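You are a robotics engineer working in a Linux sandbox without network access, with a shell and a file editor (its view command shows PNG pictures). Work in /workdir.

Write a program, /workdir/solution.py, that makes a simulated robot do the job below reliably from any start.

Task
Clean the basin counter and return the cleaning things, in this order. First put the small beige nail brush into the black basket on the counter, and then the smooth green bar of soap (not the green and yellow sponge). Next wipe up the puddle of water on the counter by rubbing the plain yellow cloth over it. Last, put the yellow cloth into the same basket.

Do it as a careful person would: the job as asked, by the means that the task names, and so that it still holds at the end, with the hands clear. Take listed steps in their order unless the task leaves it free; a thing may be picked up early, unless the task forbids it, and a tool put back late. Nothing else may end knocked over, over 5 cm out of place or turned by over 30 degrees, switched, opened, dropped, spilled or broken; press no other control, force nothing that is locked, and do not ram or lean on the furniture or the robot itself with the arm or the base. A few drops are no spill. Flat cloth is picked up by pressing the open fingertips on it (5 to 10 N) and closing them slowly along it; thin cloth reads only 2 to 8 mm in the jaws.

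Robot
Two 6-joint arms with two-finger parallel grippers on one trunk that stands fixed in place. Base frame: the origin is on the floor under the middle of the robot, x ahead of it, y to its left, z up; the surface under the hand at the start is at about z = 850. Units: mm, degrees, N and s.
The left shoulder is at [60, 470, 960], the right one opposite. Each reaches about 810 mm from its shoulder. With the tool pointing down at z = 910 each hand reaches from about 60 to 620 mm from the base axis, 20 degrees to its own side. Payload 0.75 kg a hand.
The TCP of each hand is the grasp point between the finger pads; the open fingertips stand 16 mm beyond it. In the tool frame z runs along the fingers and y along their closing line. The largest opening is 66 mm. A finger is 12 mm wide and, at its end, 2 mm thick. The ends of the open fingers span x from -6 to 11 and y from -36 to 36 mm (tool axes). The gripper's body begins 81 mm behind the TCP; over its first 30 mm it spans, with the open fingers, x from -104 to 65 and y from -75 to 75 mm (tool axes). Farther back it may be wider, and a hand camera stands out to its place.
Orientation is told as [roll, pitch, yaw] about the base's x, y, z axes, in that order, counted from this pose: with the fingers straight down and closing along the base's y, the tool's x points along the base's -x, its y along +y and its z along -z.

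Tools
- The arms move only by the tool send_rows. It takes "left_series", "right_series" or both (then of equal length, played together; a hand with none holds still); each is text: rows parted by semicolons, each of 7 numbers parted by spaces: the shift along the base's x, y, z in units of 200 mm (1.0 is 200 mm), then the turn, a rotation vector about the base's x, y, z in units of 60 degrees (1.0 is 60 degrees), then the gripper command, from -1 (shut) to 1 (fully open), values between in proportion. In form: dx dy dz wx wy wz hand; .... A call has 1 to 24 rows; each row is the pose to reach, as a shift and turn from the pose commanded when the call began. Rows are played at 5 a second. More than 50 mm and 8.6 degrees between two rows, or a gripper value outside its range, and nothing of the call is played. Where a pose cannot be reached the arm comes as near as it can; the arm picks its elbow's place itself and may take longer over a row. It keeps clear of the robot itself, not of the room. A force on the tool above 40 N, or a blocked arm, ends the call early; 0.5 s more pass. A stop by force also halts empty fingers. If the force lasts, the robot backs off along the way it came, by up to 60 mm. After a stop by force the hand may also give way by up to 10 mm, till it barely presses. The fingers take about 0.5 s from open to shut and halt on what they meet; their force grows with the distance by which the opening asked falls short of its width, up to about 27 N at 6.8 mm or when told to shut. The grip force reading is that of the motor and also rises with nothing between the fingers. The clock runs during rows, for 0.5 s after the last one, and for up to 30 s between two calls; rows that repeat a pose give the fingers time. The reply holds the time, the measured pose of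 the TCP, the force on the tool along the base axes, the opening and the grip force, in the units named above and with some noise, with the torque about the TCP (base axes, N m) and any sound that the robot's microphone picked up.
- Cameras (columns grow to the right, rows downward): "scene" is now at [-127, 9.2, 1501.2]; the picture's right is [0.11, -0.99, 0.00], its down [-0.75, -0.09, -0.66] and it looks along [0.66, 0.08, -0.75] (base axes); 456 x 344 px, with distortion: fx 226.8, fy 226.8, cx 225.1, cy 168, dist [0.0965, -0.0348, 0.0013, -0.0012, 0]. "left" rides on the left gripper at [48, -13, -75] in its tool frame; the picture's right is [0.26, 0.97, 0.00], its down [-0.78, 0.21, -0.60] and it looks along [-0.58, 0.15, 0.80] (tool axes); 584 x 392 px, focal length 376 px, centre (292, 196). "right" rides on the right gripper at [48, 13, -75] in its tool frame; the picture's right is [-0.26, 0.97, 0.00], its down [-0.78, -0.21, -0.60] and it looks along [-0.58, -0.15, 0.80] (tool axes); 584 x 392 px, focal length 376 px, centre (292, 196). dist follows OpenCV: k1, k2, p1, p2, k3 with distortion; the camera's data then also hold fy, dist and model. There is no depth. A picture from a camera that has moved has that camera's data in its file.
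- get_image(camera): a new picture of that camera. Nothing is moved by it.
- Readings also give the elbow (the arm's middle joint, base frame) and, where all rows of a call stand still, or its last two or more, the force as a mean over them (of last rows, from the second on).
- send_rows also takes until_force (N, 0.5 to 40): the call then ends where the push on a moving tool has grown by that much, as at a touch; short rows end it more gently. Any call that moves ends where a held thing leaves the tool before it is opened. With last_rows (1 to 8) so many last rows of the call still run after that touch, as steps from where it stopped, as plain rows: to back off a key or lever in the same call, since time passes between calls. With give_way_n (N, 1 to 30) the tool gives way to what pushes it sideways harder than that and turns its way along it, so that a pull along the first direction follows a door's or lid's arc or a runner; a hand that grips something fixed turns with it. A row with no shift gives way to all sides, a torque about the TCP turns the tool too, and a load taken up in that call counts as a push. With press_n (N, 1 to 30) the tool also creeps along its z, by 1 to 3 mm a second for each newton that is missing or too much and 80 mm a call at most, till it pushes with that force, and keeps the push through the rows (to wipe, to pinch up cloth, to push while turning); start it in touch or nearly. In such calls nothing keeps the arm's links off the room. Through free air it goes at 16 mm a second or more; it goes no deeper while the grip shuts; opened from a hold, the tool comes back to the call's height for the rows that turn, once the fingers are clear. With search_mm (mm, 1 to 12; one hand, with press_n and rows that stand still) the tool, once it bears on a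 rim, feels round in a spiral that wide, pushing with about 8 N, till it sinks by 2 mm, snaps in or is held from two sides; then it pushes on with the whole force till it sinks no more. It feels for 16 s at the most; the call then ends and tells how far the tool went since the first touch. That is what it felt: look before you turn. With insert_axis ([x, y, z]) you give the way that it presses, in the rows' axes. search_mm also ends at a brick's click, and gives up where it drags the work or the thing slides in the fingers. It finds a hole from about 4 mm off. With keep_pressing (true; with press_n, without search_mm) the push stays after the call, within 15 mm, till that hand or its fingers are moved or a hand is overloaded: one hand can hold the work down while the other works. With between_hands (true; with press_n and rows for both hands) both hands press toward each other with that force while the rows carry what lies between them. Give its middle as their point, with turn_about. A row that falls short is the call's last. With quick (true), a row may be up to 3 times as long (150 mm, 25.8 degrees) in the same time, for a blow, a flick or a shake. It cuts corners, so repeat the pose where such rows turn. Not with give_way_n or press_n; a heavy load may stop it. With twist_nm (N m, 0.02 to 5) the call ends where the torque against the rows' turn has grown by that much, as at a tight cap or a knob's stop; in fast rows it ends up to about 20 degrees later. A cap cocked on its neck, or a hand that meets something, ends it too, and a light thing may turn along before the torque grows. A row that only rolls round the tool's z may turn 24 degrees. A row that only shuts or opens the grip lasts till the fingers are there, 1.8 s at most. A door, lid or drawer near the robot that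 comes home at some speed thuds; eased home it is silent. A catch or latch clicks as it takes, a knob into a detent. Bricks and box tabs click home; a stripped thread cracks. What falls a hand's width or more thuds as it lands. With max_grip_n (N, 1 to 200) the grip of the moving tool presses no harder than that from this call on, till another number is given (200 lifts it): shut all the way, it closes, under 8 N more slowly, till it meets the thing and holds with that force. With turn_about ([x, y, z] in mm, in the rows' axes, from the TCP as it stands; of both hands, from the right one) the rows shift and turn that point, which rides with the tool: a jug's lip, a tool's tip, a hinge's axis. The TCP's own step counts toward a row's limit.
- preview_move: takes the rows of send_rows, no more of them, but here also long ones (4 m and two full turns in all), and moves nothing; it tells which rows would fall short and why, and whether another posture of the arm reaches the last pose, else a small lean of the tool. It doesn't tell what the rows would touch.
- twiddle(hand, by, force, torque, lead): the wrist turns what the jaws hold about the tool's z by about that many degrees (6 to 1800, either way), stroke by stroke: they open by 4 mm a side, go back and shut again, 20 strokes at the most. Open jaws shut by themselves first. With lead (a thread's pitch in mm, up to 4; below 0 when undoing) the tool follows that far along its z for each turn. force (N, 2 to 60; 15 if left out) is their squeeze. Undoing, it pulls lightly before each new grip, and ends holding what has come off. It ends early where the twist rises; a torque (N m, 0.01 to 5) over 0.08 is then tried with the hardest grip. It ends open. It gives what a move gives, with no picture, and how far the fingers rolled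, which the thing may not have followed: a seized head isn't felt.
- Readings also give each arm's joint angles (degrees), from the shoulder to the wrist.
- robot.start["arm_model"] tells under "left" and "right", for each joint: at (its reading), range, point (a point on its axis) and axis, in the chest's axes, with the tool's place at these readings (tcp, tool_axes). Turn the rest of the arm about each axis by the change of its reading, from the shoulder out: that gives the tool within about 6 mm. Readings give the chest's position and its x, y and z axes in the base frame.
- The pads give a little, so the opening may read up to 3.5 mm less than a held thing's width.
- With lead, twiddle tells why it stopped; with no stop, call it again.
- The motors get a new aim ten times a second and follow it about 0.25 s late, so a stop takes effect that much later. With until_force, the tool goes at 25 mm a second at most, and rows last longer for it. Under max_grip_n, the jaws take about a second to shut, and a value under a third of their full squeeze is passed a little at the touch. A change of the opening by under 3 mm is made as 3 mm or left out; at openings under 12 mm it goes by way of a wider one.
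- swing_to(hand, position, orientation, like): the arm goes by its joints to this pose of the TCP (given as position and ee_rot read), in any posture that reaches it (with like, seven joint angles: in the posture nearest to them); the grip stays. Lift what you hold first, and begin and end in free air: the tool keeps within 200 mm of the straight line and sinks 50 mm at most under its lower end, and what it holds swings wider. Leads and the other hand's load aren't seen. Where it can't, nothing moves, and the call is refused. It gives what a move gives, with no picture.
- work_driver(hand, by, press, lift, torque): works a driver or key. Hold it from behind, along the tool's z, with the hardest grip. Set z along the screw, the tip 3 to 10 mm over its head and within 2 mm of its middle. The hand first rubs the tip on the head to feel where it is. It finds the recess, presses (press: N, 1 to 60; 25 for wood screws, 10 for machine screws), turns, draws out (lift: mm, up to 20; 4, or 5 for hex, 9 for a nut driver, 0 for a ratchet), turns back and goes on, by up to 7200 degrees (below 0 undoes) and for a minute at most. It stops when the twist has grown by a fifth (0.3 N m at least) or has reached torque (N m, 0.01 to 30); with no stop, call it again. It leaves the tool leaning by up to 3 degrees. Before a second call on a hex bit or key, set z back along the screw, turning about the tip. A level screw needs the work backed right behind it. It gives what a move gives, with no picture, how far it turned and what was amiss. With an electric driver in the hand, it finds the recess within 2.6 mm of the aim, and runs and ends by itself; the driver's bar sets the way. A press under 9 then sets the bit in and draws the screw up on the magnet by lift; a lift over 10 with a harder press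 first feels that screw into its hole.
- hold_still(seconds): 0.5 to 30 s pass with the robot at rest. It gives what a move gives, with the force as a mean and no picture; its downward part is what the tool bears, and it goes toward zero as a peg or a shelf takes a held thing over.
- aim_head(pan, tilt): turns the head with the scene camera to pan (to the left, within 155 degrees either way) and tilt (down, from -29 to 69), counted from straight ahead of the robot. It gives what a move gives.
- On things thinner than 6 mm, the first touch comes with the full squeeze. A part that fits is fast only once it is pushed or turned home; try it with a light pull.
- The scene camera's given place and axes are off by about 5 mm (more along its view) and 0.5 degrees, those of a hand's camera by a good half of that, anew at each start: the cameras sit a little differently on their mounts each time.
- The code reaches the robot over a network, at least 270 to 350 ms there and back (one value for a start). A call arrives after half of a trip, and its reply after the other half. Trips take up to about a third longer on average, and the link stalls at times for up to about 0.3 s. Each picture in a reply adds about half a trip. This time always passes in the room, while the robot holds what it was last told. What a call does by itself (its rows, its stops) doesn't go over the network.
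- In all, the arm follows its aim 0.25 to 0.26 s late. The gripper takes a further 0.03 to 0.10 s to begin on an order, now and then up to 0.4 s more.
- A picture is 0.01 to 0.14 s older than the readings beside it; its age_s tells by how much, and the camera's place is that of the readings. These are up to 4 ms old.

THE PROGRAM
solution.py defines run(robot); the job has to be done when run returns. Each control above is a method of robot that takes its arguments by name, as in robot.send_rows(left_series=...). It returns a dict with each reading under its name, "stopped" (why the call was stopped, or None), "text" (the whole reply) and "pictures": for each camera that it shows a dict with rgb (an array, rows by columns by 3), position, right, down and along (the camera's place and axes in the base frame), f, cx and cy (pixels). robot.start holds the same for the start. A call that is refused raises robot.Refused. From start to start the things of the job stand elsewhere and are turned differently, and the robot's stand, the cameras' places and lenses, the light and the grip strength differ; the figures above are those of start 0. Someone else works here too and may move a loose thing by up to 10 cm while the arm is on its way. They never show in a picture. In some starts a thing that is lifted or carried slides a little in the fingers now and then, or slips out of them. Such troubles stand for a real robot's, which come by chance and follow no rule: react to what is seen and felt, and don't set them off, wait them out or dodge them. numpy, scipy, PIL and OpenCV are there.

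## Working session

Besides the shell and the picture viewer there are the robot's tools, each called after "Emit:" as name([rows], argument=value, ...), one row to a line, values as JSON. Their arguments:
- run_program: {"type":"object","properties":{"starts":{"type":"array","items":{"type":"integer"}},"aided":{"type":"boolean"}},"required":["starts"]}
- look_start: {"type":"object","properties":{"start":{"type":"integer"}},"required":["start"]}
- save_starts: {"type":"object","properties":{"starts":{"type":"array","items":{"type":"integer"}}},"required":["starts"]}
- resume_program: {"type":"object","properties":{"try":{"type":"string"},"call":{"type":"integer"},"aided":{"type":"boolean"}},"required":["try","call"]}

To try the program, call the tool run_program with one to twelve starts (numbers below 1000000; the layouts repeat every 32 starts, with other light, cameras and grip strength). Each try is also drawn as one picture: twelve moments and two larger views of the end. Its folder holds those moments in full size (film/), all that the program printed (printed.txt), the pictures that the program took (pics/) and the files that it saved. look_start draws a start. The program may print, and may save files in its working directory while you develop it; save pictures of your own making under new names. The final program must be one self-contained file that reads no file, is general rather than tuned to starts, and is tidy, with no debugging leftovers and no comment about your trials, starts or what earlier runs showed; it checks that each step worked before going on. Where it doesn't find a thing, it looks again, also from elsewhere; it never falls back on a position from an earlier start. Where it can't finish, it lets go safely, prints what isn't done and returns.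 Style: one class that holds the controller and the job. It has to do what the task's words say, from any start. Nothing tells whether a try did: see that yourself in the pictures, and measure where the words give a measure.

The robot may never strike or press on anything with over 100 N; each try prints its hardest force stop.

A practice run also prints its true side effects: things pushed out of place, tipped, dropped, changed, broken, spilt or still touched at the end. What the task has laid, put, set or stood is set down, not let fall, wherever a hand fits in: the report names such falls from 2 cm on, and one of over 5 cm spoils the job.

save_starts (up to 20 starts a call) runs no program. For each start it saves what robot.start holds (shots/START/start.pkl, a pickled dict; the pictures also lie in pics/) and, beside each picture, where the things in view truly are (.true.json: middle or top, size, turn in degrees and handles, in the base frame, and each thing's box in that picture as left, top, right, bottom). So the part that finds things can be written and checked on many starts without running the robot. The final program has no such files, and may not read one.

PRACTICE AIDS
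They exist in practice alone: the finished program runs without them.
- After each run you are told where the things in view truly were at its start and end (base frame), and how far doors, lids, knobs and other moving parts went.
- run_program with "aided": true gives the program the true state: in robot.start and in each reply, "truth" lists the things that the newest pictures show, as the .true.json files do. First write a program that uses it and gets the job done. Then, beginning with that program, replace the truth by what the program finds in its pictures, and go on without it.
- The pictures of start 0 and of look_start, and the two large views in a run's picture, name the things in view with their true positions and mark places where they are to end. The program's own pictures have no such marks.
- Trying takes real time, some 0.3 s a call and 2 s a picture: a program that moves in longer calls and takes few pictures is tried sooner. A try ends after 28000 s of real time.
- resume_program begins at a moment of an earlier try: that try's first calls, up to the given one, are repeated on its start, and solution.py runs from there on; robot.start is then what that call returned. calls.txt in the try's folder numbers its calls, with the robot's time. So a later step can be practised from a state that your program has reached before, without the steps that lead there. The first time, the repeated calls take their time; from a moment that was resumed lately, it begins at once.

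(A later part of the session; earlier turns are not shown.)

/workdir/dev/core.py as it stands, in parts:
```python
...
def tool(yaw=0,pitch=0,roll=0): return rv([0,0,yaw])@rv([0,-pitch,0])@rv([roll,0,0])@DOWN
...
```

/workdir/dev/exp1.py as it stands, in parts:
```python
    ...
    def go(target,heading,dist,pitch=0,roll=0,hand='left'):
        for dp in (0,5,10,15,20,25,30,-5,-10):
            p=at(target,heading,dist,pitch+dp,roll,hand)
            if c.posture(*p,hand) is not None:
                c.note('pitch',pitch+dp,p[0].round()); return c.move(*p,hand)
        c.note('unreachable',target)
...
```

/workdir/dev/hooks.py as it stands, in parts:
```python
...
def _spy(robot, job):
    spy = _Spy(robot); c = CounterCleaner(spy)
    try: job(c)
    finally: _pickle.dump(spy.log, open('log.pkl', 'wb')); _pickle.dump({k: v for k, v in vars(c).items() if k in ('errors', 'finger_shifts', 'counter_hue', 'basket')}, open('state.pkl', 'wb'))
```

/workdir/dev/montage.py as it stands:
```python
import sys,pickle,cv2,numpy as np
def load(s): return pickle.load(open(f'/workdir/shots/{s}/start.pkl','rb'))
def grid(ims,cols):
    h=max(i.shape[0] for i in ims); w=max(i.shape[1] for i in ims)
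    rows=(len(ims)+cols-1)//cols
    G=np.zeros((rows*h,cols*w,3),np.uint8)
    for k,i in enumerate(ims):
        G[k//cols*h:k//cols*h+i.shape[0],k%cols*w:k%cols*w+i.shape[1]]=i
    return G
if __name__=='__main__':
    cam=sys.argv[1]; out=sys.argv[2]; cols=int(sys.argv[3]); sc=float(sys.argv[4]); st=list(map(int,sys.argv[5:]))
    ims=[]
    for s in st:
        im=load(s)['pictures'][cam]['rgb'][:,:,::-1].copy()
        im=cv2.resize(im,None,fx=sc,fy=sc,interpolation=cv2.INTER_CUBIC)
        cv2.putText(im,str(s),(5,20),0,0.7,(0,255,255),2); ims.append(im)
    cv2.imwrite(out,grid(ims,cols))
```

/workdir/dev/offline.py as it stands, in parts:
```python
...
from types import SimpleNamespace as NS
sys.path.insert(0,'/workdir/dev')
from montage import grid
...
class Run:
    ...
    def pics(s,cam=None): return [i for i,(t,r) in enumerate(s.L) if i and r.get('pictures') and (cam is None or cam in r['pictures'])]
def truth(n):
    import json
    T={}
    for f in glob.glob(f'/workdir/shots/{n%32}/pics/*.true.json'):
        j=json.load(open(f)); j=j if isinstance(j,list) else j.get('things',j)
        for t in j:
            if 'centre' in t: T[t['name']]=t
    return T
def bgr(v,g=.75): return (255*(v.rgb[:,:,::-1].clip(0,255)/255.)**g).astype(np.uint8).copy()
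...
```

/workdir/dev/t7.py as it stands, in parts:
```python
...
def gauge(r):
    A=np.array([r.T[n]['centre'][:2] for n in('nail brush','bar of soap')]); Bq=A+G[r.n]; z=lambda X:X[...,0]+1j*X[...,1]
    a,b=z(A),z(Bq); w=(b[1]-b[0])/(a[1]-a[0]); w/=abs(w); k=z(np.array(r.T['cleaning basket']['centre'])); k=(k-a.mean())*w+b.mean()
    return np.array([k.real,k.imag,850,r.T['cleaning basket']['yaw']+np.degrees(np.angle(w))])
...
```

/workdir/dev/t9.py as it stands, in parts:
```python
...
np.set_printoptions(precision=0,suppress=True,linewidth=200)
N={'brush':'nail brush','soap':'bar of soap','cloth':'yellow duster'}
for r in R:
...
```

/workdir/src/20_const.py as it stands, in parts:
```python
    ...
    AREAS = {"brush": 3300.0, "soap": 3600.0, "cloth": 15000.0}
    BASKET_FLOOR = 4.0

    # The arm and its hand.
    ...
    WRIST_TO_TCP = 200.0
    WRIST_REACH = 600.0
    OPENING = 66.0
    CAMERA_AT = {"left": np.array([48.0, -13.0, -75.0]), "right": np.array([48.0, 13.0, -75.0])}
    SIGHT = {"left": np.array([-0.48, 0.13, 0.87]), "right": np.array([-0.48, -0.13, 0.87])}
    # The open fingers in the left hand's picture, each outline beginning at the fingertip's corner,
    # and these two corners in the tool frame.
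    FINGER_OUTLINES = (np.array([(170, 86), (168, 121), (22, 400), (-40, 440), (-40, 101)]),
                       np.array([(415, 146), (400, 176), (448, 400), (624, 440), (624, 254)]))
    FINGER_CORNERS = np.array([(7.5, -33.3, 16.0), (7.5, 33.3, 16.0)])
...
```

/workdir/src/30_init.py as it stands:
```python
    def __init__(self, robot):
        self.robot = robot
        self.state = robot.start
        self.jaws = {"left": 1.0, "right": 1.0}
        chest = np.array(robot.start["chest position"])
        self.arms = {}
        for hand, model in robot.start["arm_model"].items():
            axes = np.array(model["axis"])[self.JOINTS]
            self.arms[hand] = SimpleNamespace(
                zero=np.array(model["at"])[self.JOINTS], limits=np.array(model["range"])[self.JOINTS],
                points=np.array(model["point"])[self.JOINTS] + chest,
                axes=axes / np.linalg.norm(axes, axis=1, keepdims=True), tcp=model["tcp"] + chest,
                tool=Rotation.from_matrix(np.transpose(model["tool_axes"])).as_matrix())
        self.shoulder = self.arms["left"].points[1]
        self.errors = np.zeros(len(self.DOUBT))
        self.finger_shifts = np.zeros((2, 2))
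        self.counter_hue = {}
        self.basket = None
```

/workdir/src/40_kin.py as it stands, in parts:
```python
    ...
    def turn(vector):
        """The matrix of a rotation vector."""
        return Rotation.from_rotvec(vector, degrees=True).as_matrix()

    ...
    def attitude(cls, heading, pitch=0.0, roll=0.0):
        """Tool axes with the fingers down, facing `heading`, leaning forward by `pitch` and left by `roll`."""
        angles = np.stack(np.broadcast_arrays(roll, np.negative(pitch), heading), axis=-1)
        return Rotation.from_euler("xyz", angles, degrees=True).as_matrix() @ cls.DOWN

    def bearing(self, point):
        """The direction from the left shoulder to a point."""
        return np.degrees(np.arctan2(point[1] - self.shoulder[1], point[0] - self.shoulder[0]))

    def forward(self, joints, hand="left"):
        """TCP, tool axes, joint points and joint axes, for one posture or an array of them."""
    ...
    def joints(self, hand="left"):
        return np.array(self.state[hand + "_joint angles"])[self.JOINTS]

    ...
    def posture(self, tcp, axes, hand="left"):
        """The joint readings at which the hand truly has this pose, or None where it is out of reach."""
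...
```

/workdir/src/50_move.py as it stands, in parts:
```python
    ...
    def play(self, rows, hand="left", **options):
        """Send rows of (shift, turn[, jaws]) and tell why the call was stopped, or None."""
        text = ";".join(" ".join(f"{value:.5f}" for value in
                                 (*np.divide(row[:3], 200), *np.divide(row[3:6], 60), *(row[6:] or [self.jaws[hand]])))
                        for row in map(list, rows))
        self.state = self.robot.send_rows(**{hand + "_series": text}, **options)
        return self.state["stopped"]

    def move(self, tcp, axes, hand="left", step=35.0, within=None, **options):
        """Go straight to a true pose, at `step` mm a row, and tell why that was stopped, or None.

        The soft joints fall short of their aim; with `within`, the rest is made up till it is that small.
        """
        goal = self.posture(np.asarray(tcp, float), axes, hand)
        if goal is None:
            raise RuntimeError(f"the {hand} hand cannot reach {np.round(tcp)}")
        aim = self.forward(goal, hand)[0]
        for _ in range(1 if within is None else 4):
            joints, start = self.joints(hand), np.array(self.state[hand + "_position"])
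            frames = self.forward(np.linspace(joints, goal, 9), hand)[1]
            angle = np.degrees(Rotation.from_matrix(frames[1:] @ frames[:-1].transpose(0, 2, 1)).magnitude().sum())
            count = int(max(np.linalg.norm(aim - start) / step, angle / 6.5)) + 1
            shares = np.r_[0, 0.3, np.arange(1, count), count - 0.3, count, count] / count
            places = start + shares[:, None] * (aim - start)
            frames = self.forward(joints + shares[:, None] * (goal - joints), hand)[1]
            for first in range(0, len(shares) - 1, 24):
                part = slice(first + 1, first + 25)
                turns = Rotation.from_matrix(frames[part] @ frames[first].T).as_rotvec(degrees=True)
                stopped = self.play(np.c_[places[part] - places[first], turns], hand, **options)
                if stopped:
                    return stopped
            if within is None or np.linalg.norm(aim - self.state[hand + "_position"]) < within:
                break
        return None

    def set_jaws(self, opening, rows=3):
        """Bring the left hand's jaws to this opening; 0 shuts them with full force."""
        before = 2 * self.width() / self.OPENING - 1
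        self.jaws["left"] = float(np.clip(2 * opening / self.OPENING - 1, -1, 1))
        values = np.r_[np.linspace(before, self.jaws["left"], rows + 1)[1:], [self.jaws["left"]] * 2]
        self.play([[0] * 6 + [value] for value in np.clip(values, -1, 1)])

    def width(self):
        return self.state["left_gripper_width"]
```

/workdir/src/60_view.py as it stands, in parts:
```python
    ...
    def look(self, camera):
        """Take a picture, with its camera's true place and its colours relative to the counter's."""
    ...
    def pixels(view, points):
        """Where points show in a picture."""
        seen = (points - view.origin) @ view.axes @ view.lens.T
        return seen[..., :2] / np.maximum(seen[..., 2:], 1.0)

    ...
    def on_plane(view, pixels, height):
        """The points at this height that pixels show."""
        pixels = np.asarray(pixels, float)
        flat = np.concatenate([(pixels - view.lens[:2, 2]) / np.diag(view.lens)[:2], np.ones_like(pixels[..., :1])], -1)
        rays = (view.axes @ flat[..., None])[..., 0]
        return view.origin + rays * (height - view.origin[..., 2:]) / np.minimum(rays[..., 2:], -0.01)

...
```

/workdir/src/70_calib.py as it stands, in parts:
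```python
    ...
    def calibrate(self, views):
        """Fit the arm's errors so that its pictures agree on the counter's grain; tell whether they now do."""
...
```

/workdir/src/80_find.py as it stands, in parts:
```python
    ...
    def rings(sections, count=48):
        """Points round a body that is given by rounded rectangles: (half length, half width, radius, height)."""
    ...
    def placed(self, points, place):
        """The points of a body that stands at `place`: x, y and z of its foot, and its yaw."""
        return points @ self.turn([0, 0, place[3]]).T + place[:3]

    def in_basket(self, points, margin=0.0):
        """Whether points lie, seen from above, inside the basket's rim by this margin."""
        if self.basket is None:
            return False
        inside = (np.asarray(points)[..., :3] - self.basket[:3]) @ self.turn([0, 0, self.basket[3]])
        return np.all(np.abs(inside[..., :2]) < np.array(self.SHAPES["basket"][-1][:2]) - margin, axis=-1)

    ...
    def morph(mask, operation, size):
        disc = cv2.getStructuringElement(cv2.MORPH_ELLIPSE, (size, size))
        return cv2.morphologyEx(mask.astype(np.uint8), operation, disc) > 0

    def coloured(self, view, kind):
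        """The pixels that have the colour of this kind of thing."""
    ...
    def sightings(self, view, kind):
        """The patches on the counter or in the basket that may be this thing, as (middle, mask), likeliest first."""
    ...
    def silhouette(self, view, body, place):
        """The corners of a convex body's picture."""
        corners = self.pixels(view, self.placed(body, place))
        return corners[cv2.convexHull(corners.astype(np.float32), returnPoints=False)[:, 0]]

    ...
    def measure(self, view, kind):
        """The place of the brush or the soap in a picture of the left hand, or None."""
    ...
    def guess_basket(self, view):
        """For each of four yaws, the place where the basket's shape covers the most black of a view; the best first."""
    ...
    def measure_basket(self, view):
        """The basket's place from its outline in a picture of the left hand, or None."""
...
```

```bash
cd /workdir && cat > src/85_plan.py <<'EOF'

    # ------------------------------------------------------------------ planning

    def basket_points(self):
        """Points all over the basket's wall, rim and handles."""
        handles = [(side * x, y, 142) for side in (-1, 1) for x in (178, 192) for y in range(-60, 61, 20)]
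        return self.placed(np.r_[self.rings(self.BASKET_WALL, 64), handles], self.basket)

    @staticmethod
    def gaps(tcps, frames, points, boxes):
        """For each pose of the hand, how near any of the points comes to boxes that ride with the tool."""
        nearest = np.full(len(tcps), 200.0)
        if len(points):
            seen = ((points - tcps[:, None]) @ frames).astype(np.float32)
            for low, high in np.float32(boxes):
                outside = np.maximum(np.maximum(low - seen, seen - high), 0)
                nearest = np.minimum(nearest, np.sqrt((outside ** 2).sum(axis=2).min(axis=1)))
        return nearest

    @staticmethod
    def backed_off(tcp, axes, height):
        """The point at this height from which the hand comes in along its fingers."""
        return tcp + axes[..., 2] * (height - tcp[..., 2:]) / axes[..., 2, 2:]

    def choose(self, tcps, frames, costs, hover):
        """The index of the cheapest pose that clears the basket and can be reached from the height `hover`."""
        wrists = self.backed_off(tcps, frames, hover) - self.WRIST_TO_TCP * frames[:, :, 2]
        reach = np.linalg.norm([wrists, tcps - self.WRIST_TO_TCP * frames[:, :, 2]] - self.shoulder, axis=2).max(axis=0)
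        costs = costs + 0.02 * np.maximum(reach - self.WRIST_REACH + 25, 0) ** 2
        left = np.flatnonzero(reach < self.WRIST_REACH)
        room = self.gaps(tcps[left], frames[left], self.basket_points(), self.HAND)
        left, room = left[room > 5], room[room > 5]
        for i in left[np.argsort(costs[left] + 0.15 * np.maximum(22 - room, 0) ** 2)][:150]:
            if all(self.posture(tcp, frames[i]) is not None for tcp in (tcps[i], self.backed_off(tcps[i], frames[i], hover))):
                self.note("chosen", tcps[i].round(1), Rotation.from_matrix(frames[i] @ self.DOWN).as_euler("xyz", degrees=True).round(), "room", room[left == i].round(), "reach", reach[i].round(), "cost", costs[i].round(1))
                return i
        raise RuntimeError("the hand has no room or reach there")

    def twist_cost(self, headings, point):
        """A mild dislike of headings that wind the wrist far round."""
        return 8 * (np.abs((headings - self.bearing(point) + 180) % 360 - 180) / 100) ** 4

    def plan_grasp(self, kind, place, cloth):
        """A grasp across the brush or the soap, with the fingertips off the points of the cloth if that can be."""
        half_turn, skew, pitch, roll, shift = np.transpose(list(product(
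            (0, 180), (-8, 0, 8), range(-20, 41, 5), range(-30, 31, 5), (-14, -7, 0, 7, 14))))
        headings = place[3] + half_turn + skew
        frames = self.attitude(headings, pitch, roll)
        middles = self.placed(np.c_[shift, 0 * shift, np.full(len(shift), self.GRIP_HEIGHT[kind])], place)
        tips = (frames @ np.transpose(self.FINGERTIPS))[:, 2].min(axis=1)
        depth = np.maximum((place[2] + 3.5 - tips - middles[:, 2]) / -frames[:, 2, 2], 0)
        tcps = middles - depth[:, None] * frames[:, :, 2]
        free = self.gaps(tcps, frames, cloth, self.PADS)
        costs = (0.04 * roll ** 2 + 0.01 * pitch ** 2 + 0.1 * skew ** 2 + 0.03 * shift ** 2
                 + self.twist_cost(headings, place) + 3 * np.maximum(6 - free, 0))
        i = self.choose(tcps, frames, costs, self.CARRY)
        body = self.rings(self.SHAPES[kind] + [self.SHAPES[kind][-1][:3] + (0,)] * (kind == "brush"), 24)
        along = shift[i] * (1 if half_turn[i] == 0 else -1)
        held = (body - [along, 0, self.GRIP_HEIGHT[kind]]) @ self.attitude(0, pitch[i]) + [0, 0, depth[i]]
        return SimpleNamespace(tcp=tcps[i], axes=frames[i], pitch=pitch[i], held=held, on_cloth=free[i] < 1)

    def plan_placing(self, kind, grasp):
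        """A pose that sets what the hand holds on the basket's floor, as level as may be and away from what lies there."""
        x, y, quarter, pitch, roll = np.transpose(list(product(
            range(-90, 91, 10), range(-48, 49, 12), (0, 90, 180, 270), (-10, 0, 10, 20, 30), (-10, 0, 10))))
        headings = self.basket[3] + quarter
        frames = self.attitude(headings, pitch, roll)
        lowest = (frames @ np.r_[grasp.held, self.FINGERTIPS].T)[:, 2].min(axis=1)
        tcps = self.placed(np.c_[x, y, self.BASKET_FLOOR - lowest], self.basket)
        costs = 0.03 * roll ** 2 + 0.02 * (pitch - grasp.pitch) ** 2 + self.twist_cost(headings, self.basket)
        if kind == "cloth":
            costs += 0.01 * (x ** 2 + y ** 2)
        else:
            load = [(grasp.held.min(axis=0), grasp.held.max(axis=0)), *self.PADS]
            free = self.gaps(tcps, frames, self.occupied, load)
            wall = self.gaps(tcps, frames, self.placed(self.rings(self.BASKET_WALL[:1]), self.basket), load)
            costs += (-0.15 * np.minimum(free, 100) + 0.1 * np.maximum(15 - free, 0) ** 2 + 4 * (quarter % 180 == 0)
                      + 0.2 * np.maximum(15 - wall, 0) ** 2)
        i = self.choose(tcps, frames, costs, self.hover_height(kind))
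        return tcps[i], frames[i]

    def hover_height(self, kind):
        """The height of the TCP at which this thing clears the basket's rim."""
        return self.CARRY + self.CLOTH_HANG * (kind == "cloth")

    def vantage(self, target, heading, distance, pitch=0.0, roll=0.0, hand="left"):
        """A pose in reach, and high enough for the basket, from which a hand's camera looks at a point."""
        for lean, nearer in product((0, 5, 10, -5, 15, 20, -10, 25, 30, -15), (1.0, 0.9)):
            axes = self.attitude(heading, pitch + lean, roll)
            tcp = target - axes @ (self.CAMERA_AT[hand] + nearer * distance * self.SIGHT[hand])
            tcp[2] = max(tcp[2], self.CARRY)
            if self.posture(tcp, axes, hand) is not None:
                return tcp, axes
        raise RuntimeError(f"the {hand} hand cannot look at {np.round(target)}")
EOF
cat > src/88_act.py <<'EOF'

    # ------------------------------------------------------------------ looking for things

    def look_at(self, target, distance=330.0, heading=None, pitch=-5.0, roll=0.0):
        """Bring the left hand's camera over a point and take a picture."""
        heading = self.bearing(target) if heading is None else heading
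        self.go(*self.vantage(np.r_[target[:2], self.TOP], heading, distance, pitch, roll))
        return self.look("left")

    def survey(self):
        """Look over the counter from many postures, and calibrate the left arm on these pictures."""
        self.state = self.robot.aim_head(pan=35, tilt=48)
        views = []
        for sideways, nearer in ((0, 0), (-90, 20), (-180, 20)):
            views += [self.look_at((x, y + sideways), distance - nearer, *lean) for x, y, distance, *lean in self.SURVEY]
            if self.calibrate(views[-2 * len(self.SURVEY):]):
                return
        raise RuntimeError("the arm could not calibrate itself on the counter")

    def candidates(self, rough_places):
        """Points worth a close look: those that the head camera suggests, then others all over the counter."""
        for aside in (None, *self.LOOKOUTS):
            if aside:
                self.go(aside, self.attitude(self.bearing(aside), 10))
            yield from rough_places(self.look("scene"))[:2]
        yield from map(np.array, self.SEARCH)

    def find(self, kind):
        """Find the brush, the soap or the cloth, and return a picture of the left hand that shows it well."""
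        for point in self.candidates(lambda view: [middle for middle, _ in self.sightings(view, kind)]):
            for _ in range(3):
                view = self.look_at(point)
                seen = self.sightings(view, kind)
                if not seen:
                    break
                point, aimed = seen[0][0], point
                if np.linalg.norm(point[:2] - aimed[:2]) < 40:
                    return view
        raise RuntimeError(f"the {kind} is nowhere to be seen")

    def find_basket(self):
        """Find the basket, and keep a picture of the head camera by which to notice if it is moved."""
        self.go(self.LOOKOUTS[0], self.attitude(self.bearing(self.LOOKOUTS[0]), 10))
        self.basket_picture = self.look("scene")
        for point in self.candidates(lambda view: self.guess_basket(view)[:1]):
            if self.inspect_basket(point):
                return
        raise RuntimeError("the basket is nowhere to be seen")

    def inspect_basket(self, guess):
        """Measure the basket from above and note what covers its floor; return the picture, or None without a basket."""
        for _ in range(3):
            self.go(*self.vantage(np.r_[guess[:2], self.TOP + 50], self.bearing(guess), 420))
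            view = self.look("left")
            place = self.measure_basket(view)
            if place is None:
                return None
            guess, aimed = place, guess
            if np.linalg.norm(place[:2] - aimed[:2]) < 70:
                break
        self.basket = place
        floor = self.placed(np.array(list(product(range(-126, 127, 9), range(-90, 91, 9), [18]))), place)
        covered = cv2.blur((view.free & ~self.coloured(view, "basket")).astype(np.float32), (7, 7))
        spots = self.pixels(view, floor).astype(np.float32)[None]
        self.occupied = floor[cv2.remap(covered, spots, None, cv2.INTER_LINEAR)[0] > 0.6]
        return view

    def basket_moved(self):
        """Whether the head camera shows the basket's black in another place than when it was found."""
        views = self.basket_picture, self.look("scene")
        body = self.rings(self.SHAPES["basket"])
        near = cv2.fillConvexPoly(np.zeros(views[0].free.shape, np.uint8),
                                  self.silhouette(views[0], body, self.basket).astype(np.int32), 1)
        things = np.any([self.coloured(view, kind) for view in views for kind in self.AREAS], axis=0)
        unclear = self.morph(things | ~views[0].free | ~views[1].free, cv2.MORPH_DILATE, 7)
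        compared = self.morph(near, cv2.MORPH_DILATE, 25) & ~unclear
        changed = self.morph(compared & (np.abs(views[0].light - views[1].light) > 0.6)
                             & (self.coloured(views[0], "basket") != self.coloured(views[1], "basket")), cv2.MORPH_OPEN, 3)
        self.note("basket change", changed.sum(), compared.sum(), near.sum())
        return changed.sum() > 0.05 * near.sum()

    def find_puddle(self):
        """The counter's points under the puddle, as the left hand's camera measures them."""
        def rough_places(view):
            puddle = self.puddle(view)
            return [] if puddle is None else [puddle.mean(axis=0)]
        for point in self.candidates(rough_places):
            for _ in range(3):
                puddle = self.puddle(self.look_at(point, 300))
                if puddle is None:
                    break
                point, aimed = puddle.mean(axis=0), point
                if np.linalg.norm(point[:2] - aimed[:2]) < 30:
                    return puddle
        raise RuntimeError("the puddle is nowhere to be seen")

    # ------------------------------------------------------------------ picking and placing

    def holding(self, kind):
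        low, high = self.WIDTHS[kind]
        return self.jaws["left"] < 0 and low < self.width() < high

    def cloth_points(self, view):
        """Points of the cloth that a view shows, taken at a height at which they would be in the fingers' way."""
        spots = np.argwhere(self.coloured(view, "cloth")[::6, ::6])[:, ::-1] * 6
        return self.on_plane(view, spots, self.TOP + 15)

    def pick(self, kind):
        """Pick up the brush or the soap and lift it; return the grasp."""
        view = self.find(kind)
        for _ in range(4):
            place = self.measure(view, kind)
            if place is None:
                raise RuntimeError(f"the {kind} is not where it was seen")
            grasp = self.plan_grasp(kind, place, self.cloth_points(view))
            self.come_in(grasp.tcp - 50 * grasp.axes[:, 2], grasp.axes, self.CARRY, within=2.0)
            view = self.look("left")
            now = self.measure(view, kind)
            if now is not None and np.linalg.norm(now[:2] - place[:2]) < 8 and abs((now[3] - place[3] + 90) % 180 - 90) < 6:
                break
            self.back_out(self.CARRY)
            view = self.find(kind) if now is None else self.look_at(now)
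        else:
            raise RuntimeError(f"the {kind} does not keep its place")
        tcp = grasp.tcp + np.r_[now[:2] - place[:2], 0]
        self.go(tcp - 36 * grasp.axes[:, 2], grasp.axes, step=10, within=1.2)
        if self.ease(tcp, grasp.axes) > 8:
            raise RuntimeError(f"the fingers met something beside the {kind}")
        self.picked_at = tcp, grasp.axes
        self.set_jaws(0, rows=5)
        if not self.holding(kind):
            raise RuntimeError(f"the fingers missed the {kind}")
        self.back_out(self.CARRY)
        return grasp

    def pinch_cloth(self):
        """Press the open fingertips on the middle of the cloth, pinch it and lift it; return the grasp."""
        view = self.find("cloth")
        for _ in range(4):
            middle, mask = self.sightings(view, "cloth")[0]
            spots = np.argwhere(mask[::4, ::4]) * 4
            points = self.on_plane(view, spots[:, ::-1], self.TOP + 10)
            room = cv2.distanceTransform(self.morph(mask, cv2.MORPH_CLOSE, 15).astype(np.uint8), cv2.DIST_L2, 3)[tuple(spots.T)]
            spot = points[np.argmax(np.minimum(room, 36) - 0.4 * np.linalg.norm(points - points.mean(axis=0), axis=1))]
            headings, pitch = np.transpose(list(product(range(-180, 180, 15), (0, 5, 10, 20))))
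            frames = self.attitude(headings, pitch)
            tcps = np.tile(np.r_[spot[:2], self.TOP + 20 + self.BASKET_FLOOR * self.in_basket(spot)], (len(frames), 1))
            off = sum(np.linalg.norm(points[:, :2] - (tcps + side * frames[:, :, 1])[:, None, :2], axis=2).min(axis=1)
                      for side in (-45, -33, 33, 45))
            i = self.choose(tcps, frames, 0.05 * pitch ** 2 + off + 3 * self.twist_cost(headings, spot), self.CARRY)
            self.come_in(tcps[i] - 70 * frames[i, :, 2], frames[i], self.CARRY, within=4.0)
            close = self.look("left")
            column, row = self.pixels(close, spot).round().astype(int)
            self.note("cloth under", self.coloured(close, "cloth")[max(row - 50, 0):row + 60, column - 70:column + 70].mean())
            if self.coloured(close, "cloth")[max(row - 50, 0):row + 60, column - 70:column + 70].mean() > 0.6:
                break
            self.back_out(self.CARRY)
            view = self.find("cloth")
        else:
            raise RuntimeError("the cloth does not keep its place")
        self.ease(tcps[i], frames[i])
        self.picked_at = tcps[i] + [0, 0, 15], frames[i]
        closing = np.r_[np.ones(6), np.linspace(1, -1, 14), -np.ones(4)]
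        self.jaws["left"] = -1.0
        self.play([[0] * 6 + [value] for value in closing], press_n=6)
        self.back_out(self.CARRY)
        if not self.cloth_in_hand():
            raise RuntimeError("the fingers missed the cloth")
        return SimpleNamespace(pitch=0.0, held=np.array([(0.0, 0.0, 50.0)]))

    def cloth_in_hand(self):
        """Whether the jaws hold something and the left camera sees yellow round their tips."""
        view = self.look("left")
        column, row = self.pixels(view, self.pose()[0] + [0, 0, -30]).round().astype(int)
        share = self.coloured(view, "cloth")[:max(row, 0) + 40, column - 100:column + 100].mean()
        self.note("cloth in hand", self.width(), share, column, row)
        return self.holding("cloth") and share > 0.1

    def set_in_basket(self, kind, grasp):
        """Carry what the hand holds over the basket, lower it till it rests on the floor, and let go."""
        tcp, axes = self.plan_placing(kind, grasp)
        hover = self.hover_height(kind)
        self.rise(hover)
        self.go(self.backed_off(tcp, axes, hover), axes, step=25, within=5.0)
        if not self.holding(kind):
            raise RuntimeError(f"the {kind} slipped out")
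        if self.basket_moved():
            self.basket = None
            raise RuntimeError("the basket was moved")
        self.go(tcp - 45 * axes[:, 2], axes, step=15, until_force=25)
        if self.ease(tcp, axes) > 45:
            raise RuntimeError(f"the {kind} met something on its way down")
        self.set_jaws(self.OPENING, rows=5)
        self.back_out(self.CARRY)

    def let_go(self):
        """Set what the hand holds back where it was picked up, open the hand and lift it clear."""
        if self.jaws["left"] < 0 and self.width() > self.WIDTHS["cloth"][0]:
            tcp, axes = self.picked_at
            if np.linalg.norm(self.pose()[0] - tcp) > 30:
                self.back_out(self.CARRY)
                self.come_in(tcp - 40 * axes[:, 2], axes, self.CARRY)
                self.ease(tcp, axes)
        self.set_jaws(self.OPENING)
        self.back_out(self.CARRY)
EOF
cat > src/90_job.py <<'EOF'

    # ------------------------------------------------------------------ the job

    def put_away(self, kind):
        """Put the brush or the soap into the basket, and see that it lies there."""
        if self.basket is None:
            self.find_basket()
        self.set_in_basket(kind, self.pick(kind))
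        view = self.inspect_basket(self.basket)
        if view is None or not any(self.in_basket(middle, 20) for middle, _ in self.sightings(view, kind)):
            raise RuntimeError(f"the {kind} is not seen in the basket")

    def attempt(self, step, *arguments):
        """Do a step; after a mishap let go safely and begin it anew, a few times at most."""
        for tries_left in reversed(range(self.TRIES)):
            try:
                return step(*arguments)
            except (RuntimeError, self.robot.Refused) as mishap:
                print(f"Mishap: {mishap}.")
                self.note("MISHAP", mishap)
                self.let_go()
                if not tries_left:
                    raise
EOF
python - <<'EOF'
s=open('src/20_const.py').read()
s=s.replace('''    BASKET_FLOOR = 4.0
''','''    WIDTHS = {"brush": (10.0, 45.0), "soap": (22.0, 63.0), "cloth": (1.0, 40.0)}
    GRIP_HEIGHT = {"brush": 23.0, "soap": 15.0}
    CLOTH_HANG = 110.0
    BASKET_FLOOR = 4.0
    BASKET_WALL = [(135, 101, 45, 15), (142, 107, 50, 45), (148, 113, 54, 80), (154, 118, 58, 110),
                   (151, 116, 52, 130), (165, 131, 64, 130), (151, 116, 52, 144), (165, 131, 64, 144)]
''')
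s=s.replace('''    OPENING = 66.0
''','''    OPENING = 66.0
    # Boxes (low corner, high corner) in the tool frame: the two open fingertips, and the whole hand.
    PADS = [((-7, -38, -10), (12, -30, 16)), ((-7, 30, -10), (12, 38, 16))]
    HAND = [((-7, -40, -10), (12, 40, 16)), ((-14, -50, -45), (20, 50, -10)), ((-25, -62, -81), (30, 62, -45)),
            ((-104, -75, -450), (65, 75, -81))]
    FINGERTIPS = list(product((-6, 11), (-36, 36), [16]))
''').replace('WRIST_REACH = 600.0','WRIST_REACH = 597.0')
s+='''
    # The height of the TCP for moving about, and places from which the arm leaves the head camera a clear view.
    CARRY = 1050.0
    LOOKOUTS = [(300.0, 130.0, 1120.0), (330.0, 450.0, 1190.0), (300.0, 750.0, 1150.0)]
    # The survey's pictures: the point looked at, the distance, and the hand's heading, pitch and roll.
    SURVEY = [(440, 380, 400, 0, 0, 0), (430, 340, 350, 0, 0, 0), (420, 250, 340, -15, -8, 0),
              (400, 140, 340, -35, -8, 0), (400, 100, 330, -10, 0, -12), (480, 200, 330, -30, 10, 0),
              (600, 280, 340, -20, 8, 0), (580, 380, 340, 25, 0, -10), (400, 420, 340, 35, -12, 0),
              (340, 400, 350, -25, -12, 10)]
    SEARCH = [(400, 350), (580, 350), (560, 170), (380, 150), (400, 0), (300, 480), (450, 560), (400, 740)]
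    TRIES = 5
'''
open('src/20_const.py','w').write(s)
s=open('src/30_init.py').read()
s=s.replace("        self.basket = None\n","        self.basket = self.basket_picture = self.occupied = self.picked_at = None\n")
open('src/30_init.py','w').write(s)
s=open('src/50_move.py').read()
s=s.replace('''    def set_jaws''','''    def go(self, tcp, axes, **options):
        """Move through free air, where any stop is a mishap."""
        stopped = self.move(tcp, axes, **options)
        if stopped:
            raise RuntimeError(f"a move was stopped ({stopped})")

    def ease(self, tcp, axes):
        """Go slowly to a pose where the hand may touch something; tell how far short of it the hand stays."""
        at = self.pose()[0]
        for _ in range(5):
            stopped = self.move(tcp, axes, step=6, until_force=10)
            at, before = self.pose()[0], at
            self.note("ease", (at - tcp).round(1), stopped)
            if (tcp - at) @ axes[:, 2] < 1.5 or np.linalg.norm(at - before) < (2 if stopped else 0.5):
                break
        return np.linalg.norm(tcp - at)

    def come_in(self, tcp, axes, hover, **options):
        """Cross over at the height `hover`, and go down to a pose along the fingers."""
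        self.go(self.backed_off(tcp, axes, hover), axes)
        self.go(tcp, axes, step=20, **options)

    def back_out(self, height):
        """Draw the hand back along its fingers to this height, or as near to it as the arm reaches."""
        tcp, axes = self.pose()
        if tcp[2] < height - 25:
            self.go(*self.within_reach(self.backed_off(tcp, axes, height), axes), step=20, within=12.0)

    def rise(self, height):
        """Lift the hand straight up to this height, if it is well below."""
        tcp, axes = self.pose()
        if tcp[2] < height - 25:
            self.go(*self.within_reach(np.r_[tcp[:2], height], axes), step=25, within=12.0)

    def within_reach(self, tcp, axes):
        """This pose, leant outward and drawn toward the shoulder as far as the arm needs it."""
        outward = self.turn([0, 0, self.bearing(tcp)])[:, 0]
        for share in np.linspace(0, 1, 11):
            pose = tcp - 60 * share * outward, self.turn(np.cross(outward, [0, 0, 30 * share])) @ axes
            if self.posture(*pose) is not None:
                return pose
        raise RuntimeError(f"the left hand cannot reach {np.round(tcp)}")

    def set_jaws''')
open('src/50_move.py','w').write(s)
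EOF
cat > dev/exp2.py <<'EOF'
def _job(c):
    c.attempt(c.survey)
    c.attempt(c.put_away,'brush')
    c.attempt(c.put_away,'soap')
def run(robot): _spy(robot,_job)
EOF
cat > dev/t10.py <<'EOF'
import sys,time; sys.path.insert(0,'/workdir/dev')
from offline import *
r=Run('runs/009_start0'); c=r.c; c.errors*=0
last=[]
CC.note=lambda s,*a: last.append(' '.join(str(x) for x in a[1:]))
for n in range(32):
    T=truth(n); P=lambda k:np.r_[T[k]['centre'][:2],850,T[k]['yaw']]
    c.basket=P('cleaning basket'); t=time.time(); last.clear()
    c.occupied=c.placed(np.array([(x,y,18) for x in range(-126,-62,9) for y in range(-90,91,9)]),c.basket)
    for kind,name in(('brush','nail brush'),('soap','bar of soap')):
        try:
            g=c.plan_grasp(kind,P(name),np.zeros((0,3))); tcp,ax=c.plan_placing(kind,g)
            last[-1]=str(((tcp-c.basket[:3])@c.turn([0,0,c.basket[3]])).round())+last[-1][last[-1].index(']')+1:]; last[-2]=last[-2][last[-2].index(']')+1:]
            c.occupied=np.r_[c.occupied,g.held@ax.T+tcp]
        except RuntimeError as e: last.append(kind+' '+str(e))
    try: c.plan_placing('cloth',NS(pitch=0.,held=np.array([(0,0,50.)]))); last[-1]=last[-1][last[-1].index(']')+1:]
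    except RuntimeError as e: last.append('cloth '+str(e))
    import re
    print(n,round(time.time()-t,1),re.sub(r' +',' ',re.sub(r'\.0?(?=[\] ])|room|reach \S+|cost \S+','',' | '.join(last))).replace('[ ','['))
EOF
python dev/t10.py
```

```text
0 2.5  [0 0 1] [21] | [40 -24 27] [0 0 70] [22] | [-5 -20 26] [200] | [-20 24 29] [-0 -20 70] [22] | [0 0 -20] [40] 
1 2.5  [15 20 -29] [21] | [60 -12 42] [0 10 -3] [27] | [-5 -10 46] [127] | [-20 24 36] [-10 0 87] [27] | [0 0 -3] [40] 
2 2.7  [0 5 -96] [24] | [70 -0 31] [0 10 12] [29] | [5 0 -90] [200] | [-20 24 27] [0 0 102] [27] | [0 0 12] [40] 
3 2.1  [0 0 67] [71] | [40 24 27] [0 0 79] [22] | [5 -20 -75] [120] | [-20 -24 29] [0 -20 79] [22] | [-0 -10 -11] [41] 
4 1.9  [0 0 -41] [58] | [60 0 27] [0 0 20] [24] | [5 -20 -59] [200] | [10 -24 29] [0 -20 110] [22] | [0 -10 20] [41] 
5 1.9  [0 0 -78] [106] | [40 24 27] [0 0 87] [22] | [5 -30 -43] [184] | [-20 -24 36] [0 -20 87] [22] | [10 -10 -3] [21] 
6 2.6  [0 -20 61] [24] | [40 -24 27] [-0 -20 103] [19] | [-0 -5 13] [200] | [-20 24 27] [0 0 103] [27] | [0 0 13] [40] 
7 2.6  [10 -30 26] [18] | [60 -12 43] [10 -20 -13] [19] | [-5 -25 39] [200] | [-10 -24 33] [-0 -20 -13] [22] | [0 0 77] [40] 
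8 2.6  [5 -0 -22] [22] | [40 -24 27] [0 0 96] [22] | [0 -15 -11] [200] | [-20 24 29] [-0 -20 96] [22] | [0 -10 6] [41] 
9 2.3  [15 10 -33] [25] | [40 -36 33] [0 10 83] [22] | [0 -15 0] [163] | [-20 24 29] [-0 -20 83] [22] | [0 -10 -7] [41] 
10 2.6  [5 -5 18] [20] | [60 -0 32] [0 0 32] [24] | [-5 -10 33] [200] | [-30 -36 40] [0 10 -58] [27] | [0 0 32] [40] 
11 3.0  [0 0 -94] [29] | [40 24 27] [0 0 94] [22] | [-0 -10 5] [163] | [-20 -0 25] [0 -10 94] [28] | [0 0 4] [40] 
12 2.2  [0 0 -5] [28] | [40 24 27] [0 0 86] [22] | [-0 -20 -47] [147] | [-20 -24 26] [0 -20 86] [23] | [0 -10 -4] [41] 
13 2.6  [20 5 -14] [20] | [40 24 40] [0 0 82] [22] | [-10 -30 16] [167] | [-20 -24 39] [0 -20 82] [23] | [0 0 -8] [40] 
14 2.3  [0 0 -85] [72] | [40 24 27] [0 0 83] [22] | [-10 -10 51] [200] | [-20 0 31] [0 -10 83] [28] | [0 -10 -7] [41] 
15 2.7  [10 -25 -20] [22] | [50 -12 38] [10 -20 -1] [19] | [10 -10 -84] [47] | [-20 24 39] [-10 0 -1] [27] | [0 -10 -1] [29] 
16 1.9  [5 -30 76] [24] | [70 -24 40] [10 -20 94] [18] | [-5 -20 8] [200] | [-10 -24 29] [0 -20 94] [22] | [10 -10 4] [21] 
17 3.1  [0 0 37] [40] | [40 24 27] [0 0 74] [22] | [10 -10 -101] [160] | [-20 -0 31] [0 -10 74] [28] | [0 0 -16] [40] 
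18 2.9  [10 0 -35] [24] | [40 -24 30] [0 0 3] [22] | [5 -15 -60] [157] | [-20 -0 32] [0 -10 3] [28] | [0 0 93] [40] 
19 3.0  [0 0 -50] [21] | [40 24 27] [0 0 72] [22] | [-10 -5 51] [126] | [-20 -0 34] [0 -10 72] [28] | [0 0 -18] [40] 
20 2.9  [20 5 2] [19] | [40 24 40] [0 0 93] [22] | [5 -10 -37] [177] | [-20 -0 28] [-0 -10 93] [28] | [0 0 3] [40] 
21 2.1  [15 -5 -10] [20] | [60 0 37] [0 0 28] [24] | [-5 -20 40] [194] | [-10 -12 29] [-0 -20 28] [26] | [0 -10 28] [41] 
22 2.6  [0 0 14] [22] | [40 -24 27] [0 0 69] [22] | [5 0 -95] [200] | [-20 -12 27] [0 0 69] [24] | [0 -10 69] [29] 
23 2.8  [0 0 -8] [97] | [40 24 27] [0 0 92] [22] | [5 -15 -75] [200] | [-20 -0 32] [0 -10 92] [28] | [0 0 2] [40] 
24 2.7  [20 10 -29] [17] | [60 12 36] [0 10 3] [27] | [-15 -10 56] [91] | [-10 -48 44] [0 -30 93] [27] | [0 0 3] [40] 
25 2.7  [0 15 -80] [24] | [40 36 31] [-0 10 -2] [22] | [10 -15 -80] [146] | [-20 -24 35] [0 -20 -2] [22] | [0 -10 -2] [29] 
26 2.7  [5 10 -35] [23] | [40 36 27] [0 10 91] [21] | [-15 -10 60] [187] | [-20 -24 40] [-0 -20 91] [23] | [0 0 1] [40] 
27 2.5  [10 -25 14] [19] | [50 -12 38] [10 -20 114] [19] | [5 -15 -63] [200] | [-20 24 39] [-10 0 114] [27] | [0 0 24] [41] 
28 2.7  [0 0 -98] [43] | [40 24 27] [0 0 89] [22] | [-5 -10 -9] [128] | [-20 0 28] [-0 -10 89] [28] | [0 0 -1] [40] 
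29 2.6  [15 10 -11] [19] | [40 -36 33] [-0 10 90] [22] | [-5 -20 11] [178] | [-20 24 29] [0 -20 90] [22] | [0 0 0] [40] 
30 2.3  [0 0 -46] [71] | [40 24 27] [0 0 72] [22] | [0 -25 -13] [112] | [-20 -24 30] [-0 -20 72] [22] | [0 -10 -18] [41] 
31 2.7  [0 0 -104] [117] | [40 -24 27] [0 0 66] [22] | [-5 -5 56] [131] | [-20 -24 31] [0 0 66] [27] | [0 -10 66] [29] 
```

```bash
cd /workdir && cat > dev/exp3.py <<'EOF'
def _job(c):
    Rr=c.attitude(70,85); P=np.array([380,-130,1150.])
    print(c.move(P,Rr,'right')); c.robot.aim_head(pan=-15,tilt=35); c.look('scene')
    body=P-95*Rr[:,2]
    for h,p,d in ((-110,60,380),(-100,45,380),(-70,55,380)):
        R=c.attitude(h,p); t=body-R@(c.CAMERA_AT['left']+c.SIGHT['left']*d)
        if c.posture(t,R) is None: print('no',h,p,t); continue
        print(c.move(t,R)); c.look('left')
    c.move([300,300,1150],c.attitude(0,10))
    c.move(P,Rr@c.turn([0,0,90]),'right'); c.look('scene')
    R=c.attitude(-80,40); c.move(body-R@(c.CAMERA_AT['left']+c.SIGHT['left']*350),R); c.look('left')
def run(robot): _spy(robot,_job)
EOF
cat src/*.py dev/hooks.py dev/exp3.py > solution.py; python - <<'EOF'
import sys; sys.path.insert(0,'/workdir/dev')
from offline import *
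c=Run('runs/009_start0').c; c.errors*=0
Rr=c.attitude(70,85); P=np.array([380,-130,1150.]); print(c.posture(P,Rr,'right'),c.posture(P,Rr@c.turn([0,0,90]),'right')); body=P-95*Rr[:,2]
for h,p,d in ((-110,60,380),(-100,45,380),(-70,55,380),(-80,40,350)):
    R=c.attitude(h,p); t=body-R@(c.CAMERA_AT['left']+c.SIGHT['left']*d); print(t.round(),c.posture(t,R))
EOF
```

```text
[  31.24321267   -9.12404022  118.26281793  105.37439004   40.30312122
 -113.91143959] [ 31.22013255  -9.10246417 118.25859166 105.41586408  40.38915107
 -23.9559138 ]
[ 412.   65. 1170.] [ 30.56385997  26.06361207  51.17067165  58.40340559  87.46905972
 -73.72322116]
[ 360.   59. 1244.] [ 40.00072778  25.84513929  26.99676016  38.2012194   98.38562885
 -44.28558855]
[ 215.   38. 1195.] [ 70.31874261 -11.39649792  93.04290264  -0.38335678  43.39985138
   0.41504968]
[ 274.   11. 1257.] [ 60.00880616  16.90975126  36.15285366  12.68080416  88.75532293
 -15.90648558]
```

Emit:
run_program(starts=[0], aided=true)

```text
start 0: the program crashed; ended at 0 s after 1 calls; force stops 0; side effects: none; picture: runs/010_start0/film.png
truly, at the start (base frame, mm): nail brush middle [363.0, 419.0, 867.0], turned -179.0 degrees; bar of soap middle [643.0, 248.0, 865.0], turned -154.0 degrees; yellow duster middle [417.0, 268.0, 865.0], its own corners [[361.0, 261.0, 851.0], [428.0, 270.0, 851.0], [545.0, 247.0, 852.0], [392.0, 368.0, 852.0]], 42% lying open; cleaning basket middle [423.0, 671.0, 923.0], turned -20.0 degrees
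truly, at the end (base frame, mm): nail brush middle [363.0, 419.0, 867.0], turned -179.0 degrees; bar of soap middle [643.0, 248.0, 865.0], turned -154.0 degrees; yellow duster middle [417.0, 268.0, 865.0], its own corners [[361.0, 261.0, 851.0], [428.0, 270.0, 851.0], [545.0, 247.0, 852.0], [392.0, 368.0, 852.0]], 42% lying open; cleaning basket middle [423.0, 671.0, 923.0], turned -20.0 degrees
Traceback (most recent call last):
  File "solution.py", line 967, in run
    def run(robot): _spy(robot,_job)
                    ~~~~^^^^^^^^^^^^
  File "solution.py", line 954, in _spy
    try: job(c)
         ~~~^^^
  File "solution.py", line 958, in _job
    print(c.move(P,Rr,'right')); c.robot.aim_head(pan=-15,tilt=35); c.look('scene')
          ~~~~~~^^^^^^^^^^^^^^
  File "solution.py", line 202, in move
    stopped = self.play(np.c_[places[part] - places[first], turns], hand, **options)
  File "solution.py", line 179, in play
    self.state = self.robot.send_rows(**{hand + "_series": text}, **options)
                 ~~~~~~~~~~~~~~~~~~~~^^^^^^^^^^^^^^^^^^^^^^^^^^^^^^^^^^^^^^^
  File "solution.py", line 943, in call
    l = getattr(s._r, name)(**kw); s.log.append((tag, l)); h = 'right' if 'right_series' in kw else 'left'
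Refused: row 3 steps farther than a row can; nothing moved
```

```bash
cd /workdir && python - <<'EOF'
s=open('src/50_move.py').read()
s=s.replace("angle = np.degrees(Rotation.from_matrix(frames[1:] @ frames[:-1].transpose(0, 2, 1)).magnitude().sum())","angle = 8 * np.degrees(Rotation.from_matrix(frames[1:] @ frames[:-1].transpose(0, 2, 1)).magnitude().max())").replace("angle / 6.5","angle / 6")
open('src/50_move.py','w').write(s)
EOF
wc -l src/*; cat src/*.py dev/hooks.py dev/exp3.py > solution.py
```

```text
   18 src/10_head.py
   55 src/20_const.py
   19 src/30_init.py
   79 src/40_kin.py
   90 src/50_move.py
  103 src/60_view.py
   78 src/70_calib.py
  165 src/80_find.py
   94 src/85_plan.py
  205 src/88_act.py
   23 src/90_job.py
  929 total
```

Emit:
run_program(starts=[0], aided=true)

```text
start 0: the program ran to its end; ended at 40 s after 16 calls; force stops 0; side effects: none; picture: runs/011_start0/film.png
truly, at the start (base frame, mm): nail brush middle [363.0, 419.0, 867.0], turned -179.0 degrees; bar of soap middle [643.0, 248.0, 865.0], turned -154.0 degrees; yellow duster middle [417.0, 268.0, 865.0], its own corners [[361.0, 261.0, 851.0], [428.0, 270.0, 851.0], [545.0, 247.0, 852.0], [392.0, 368.0, 852.0]], 42% lying open; cleaning basket middle [423.0, 671.0, 923.0], turned -20.0 degrees
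truly, at the end (base frame, mm): nail brush middle [363.0, 419.0, 867.0], turned -179.0 degrees; bar of soap middle [643.0, 248.0, 865.0], turned -154.0 degrees; yellow duster middle [417.0, 268.0, 865.0], its own corners [[361.0, 261.0, 851.0], [428.0, 270.0, 851.0], [545.0, 247.0, 852.0], [392.0, 368.0, 852.0]], 42% lying open; cleaning basket middle [423.0, 671.0, 923.0], turned -20.0 degrees
None
None
None
None
```

```bash
cd /workdir && python - <<'EOF'
import sys; sys.path.insert(0,'/workdir/dev')
from offline import *
r=Run('runs/011_start0'); c=r.c; ims=[]
for i in r.pics():
    v=r.view(i); im=bgr(v,.45); tcp,ax=c.forward(c.joints('right'),'right')[:2]
    if v.camera=='scene': s=2.5; im=cv2.resize(im,None,fx=s,fy=s,interpolation=cv2.INTER_CUBIC)
    else: s=1
    P=lambda p:((c.pixels(v,tcp+np.array(p,float)@ax.T)+.5)*s).round().astype(np.int32)
    for z,col in((-81,(0,255,0)),(-111,(0,128,255))): cv2.polylines(im,[P([(-104,-75,z),(65,-75,z),(65,75,z),(-104,75,z)])],True,col,1)
    for p in [(0,33,16),(0,-33,16),(48,13,-75),(-104,0,-81)]: cv2.circle(im,tuple(P(p).tolist()),2,(0,0,255),-1)
    if v.camera=='scene': u,w=P((0,0,-70)); im=im[max(w-196,0):w+196,max(u-292,0):u+292]
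    ims.append(im)
cv2.imwrite('dev/m1.png',cv2.resize(grid(ims,3),None,fx=.9,fy=.9,interpolation=cv2.INTER_AREA))
EOF
```

```text
(no output)
```

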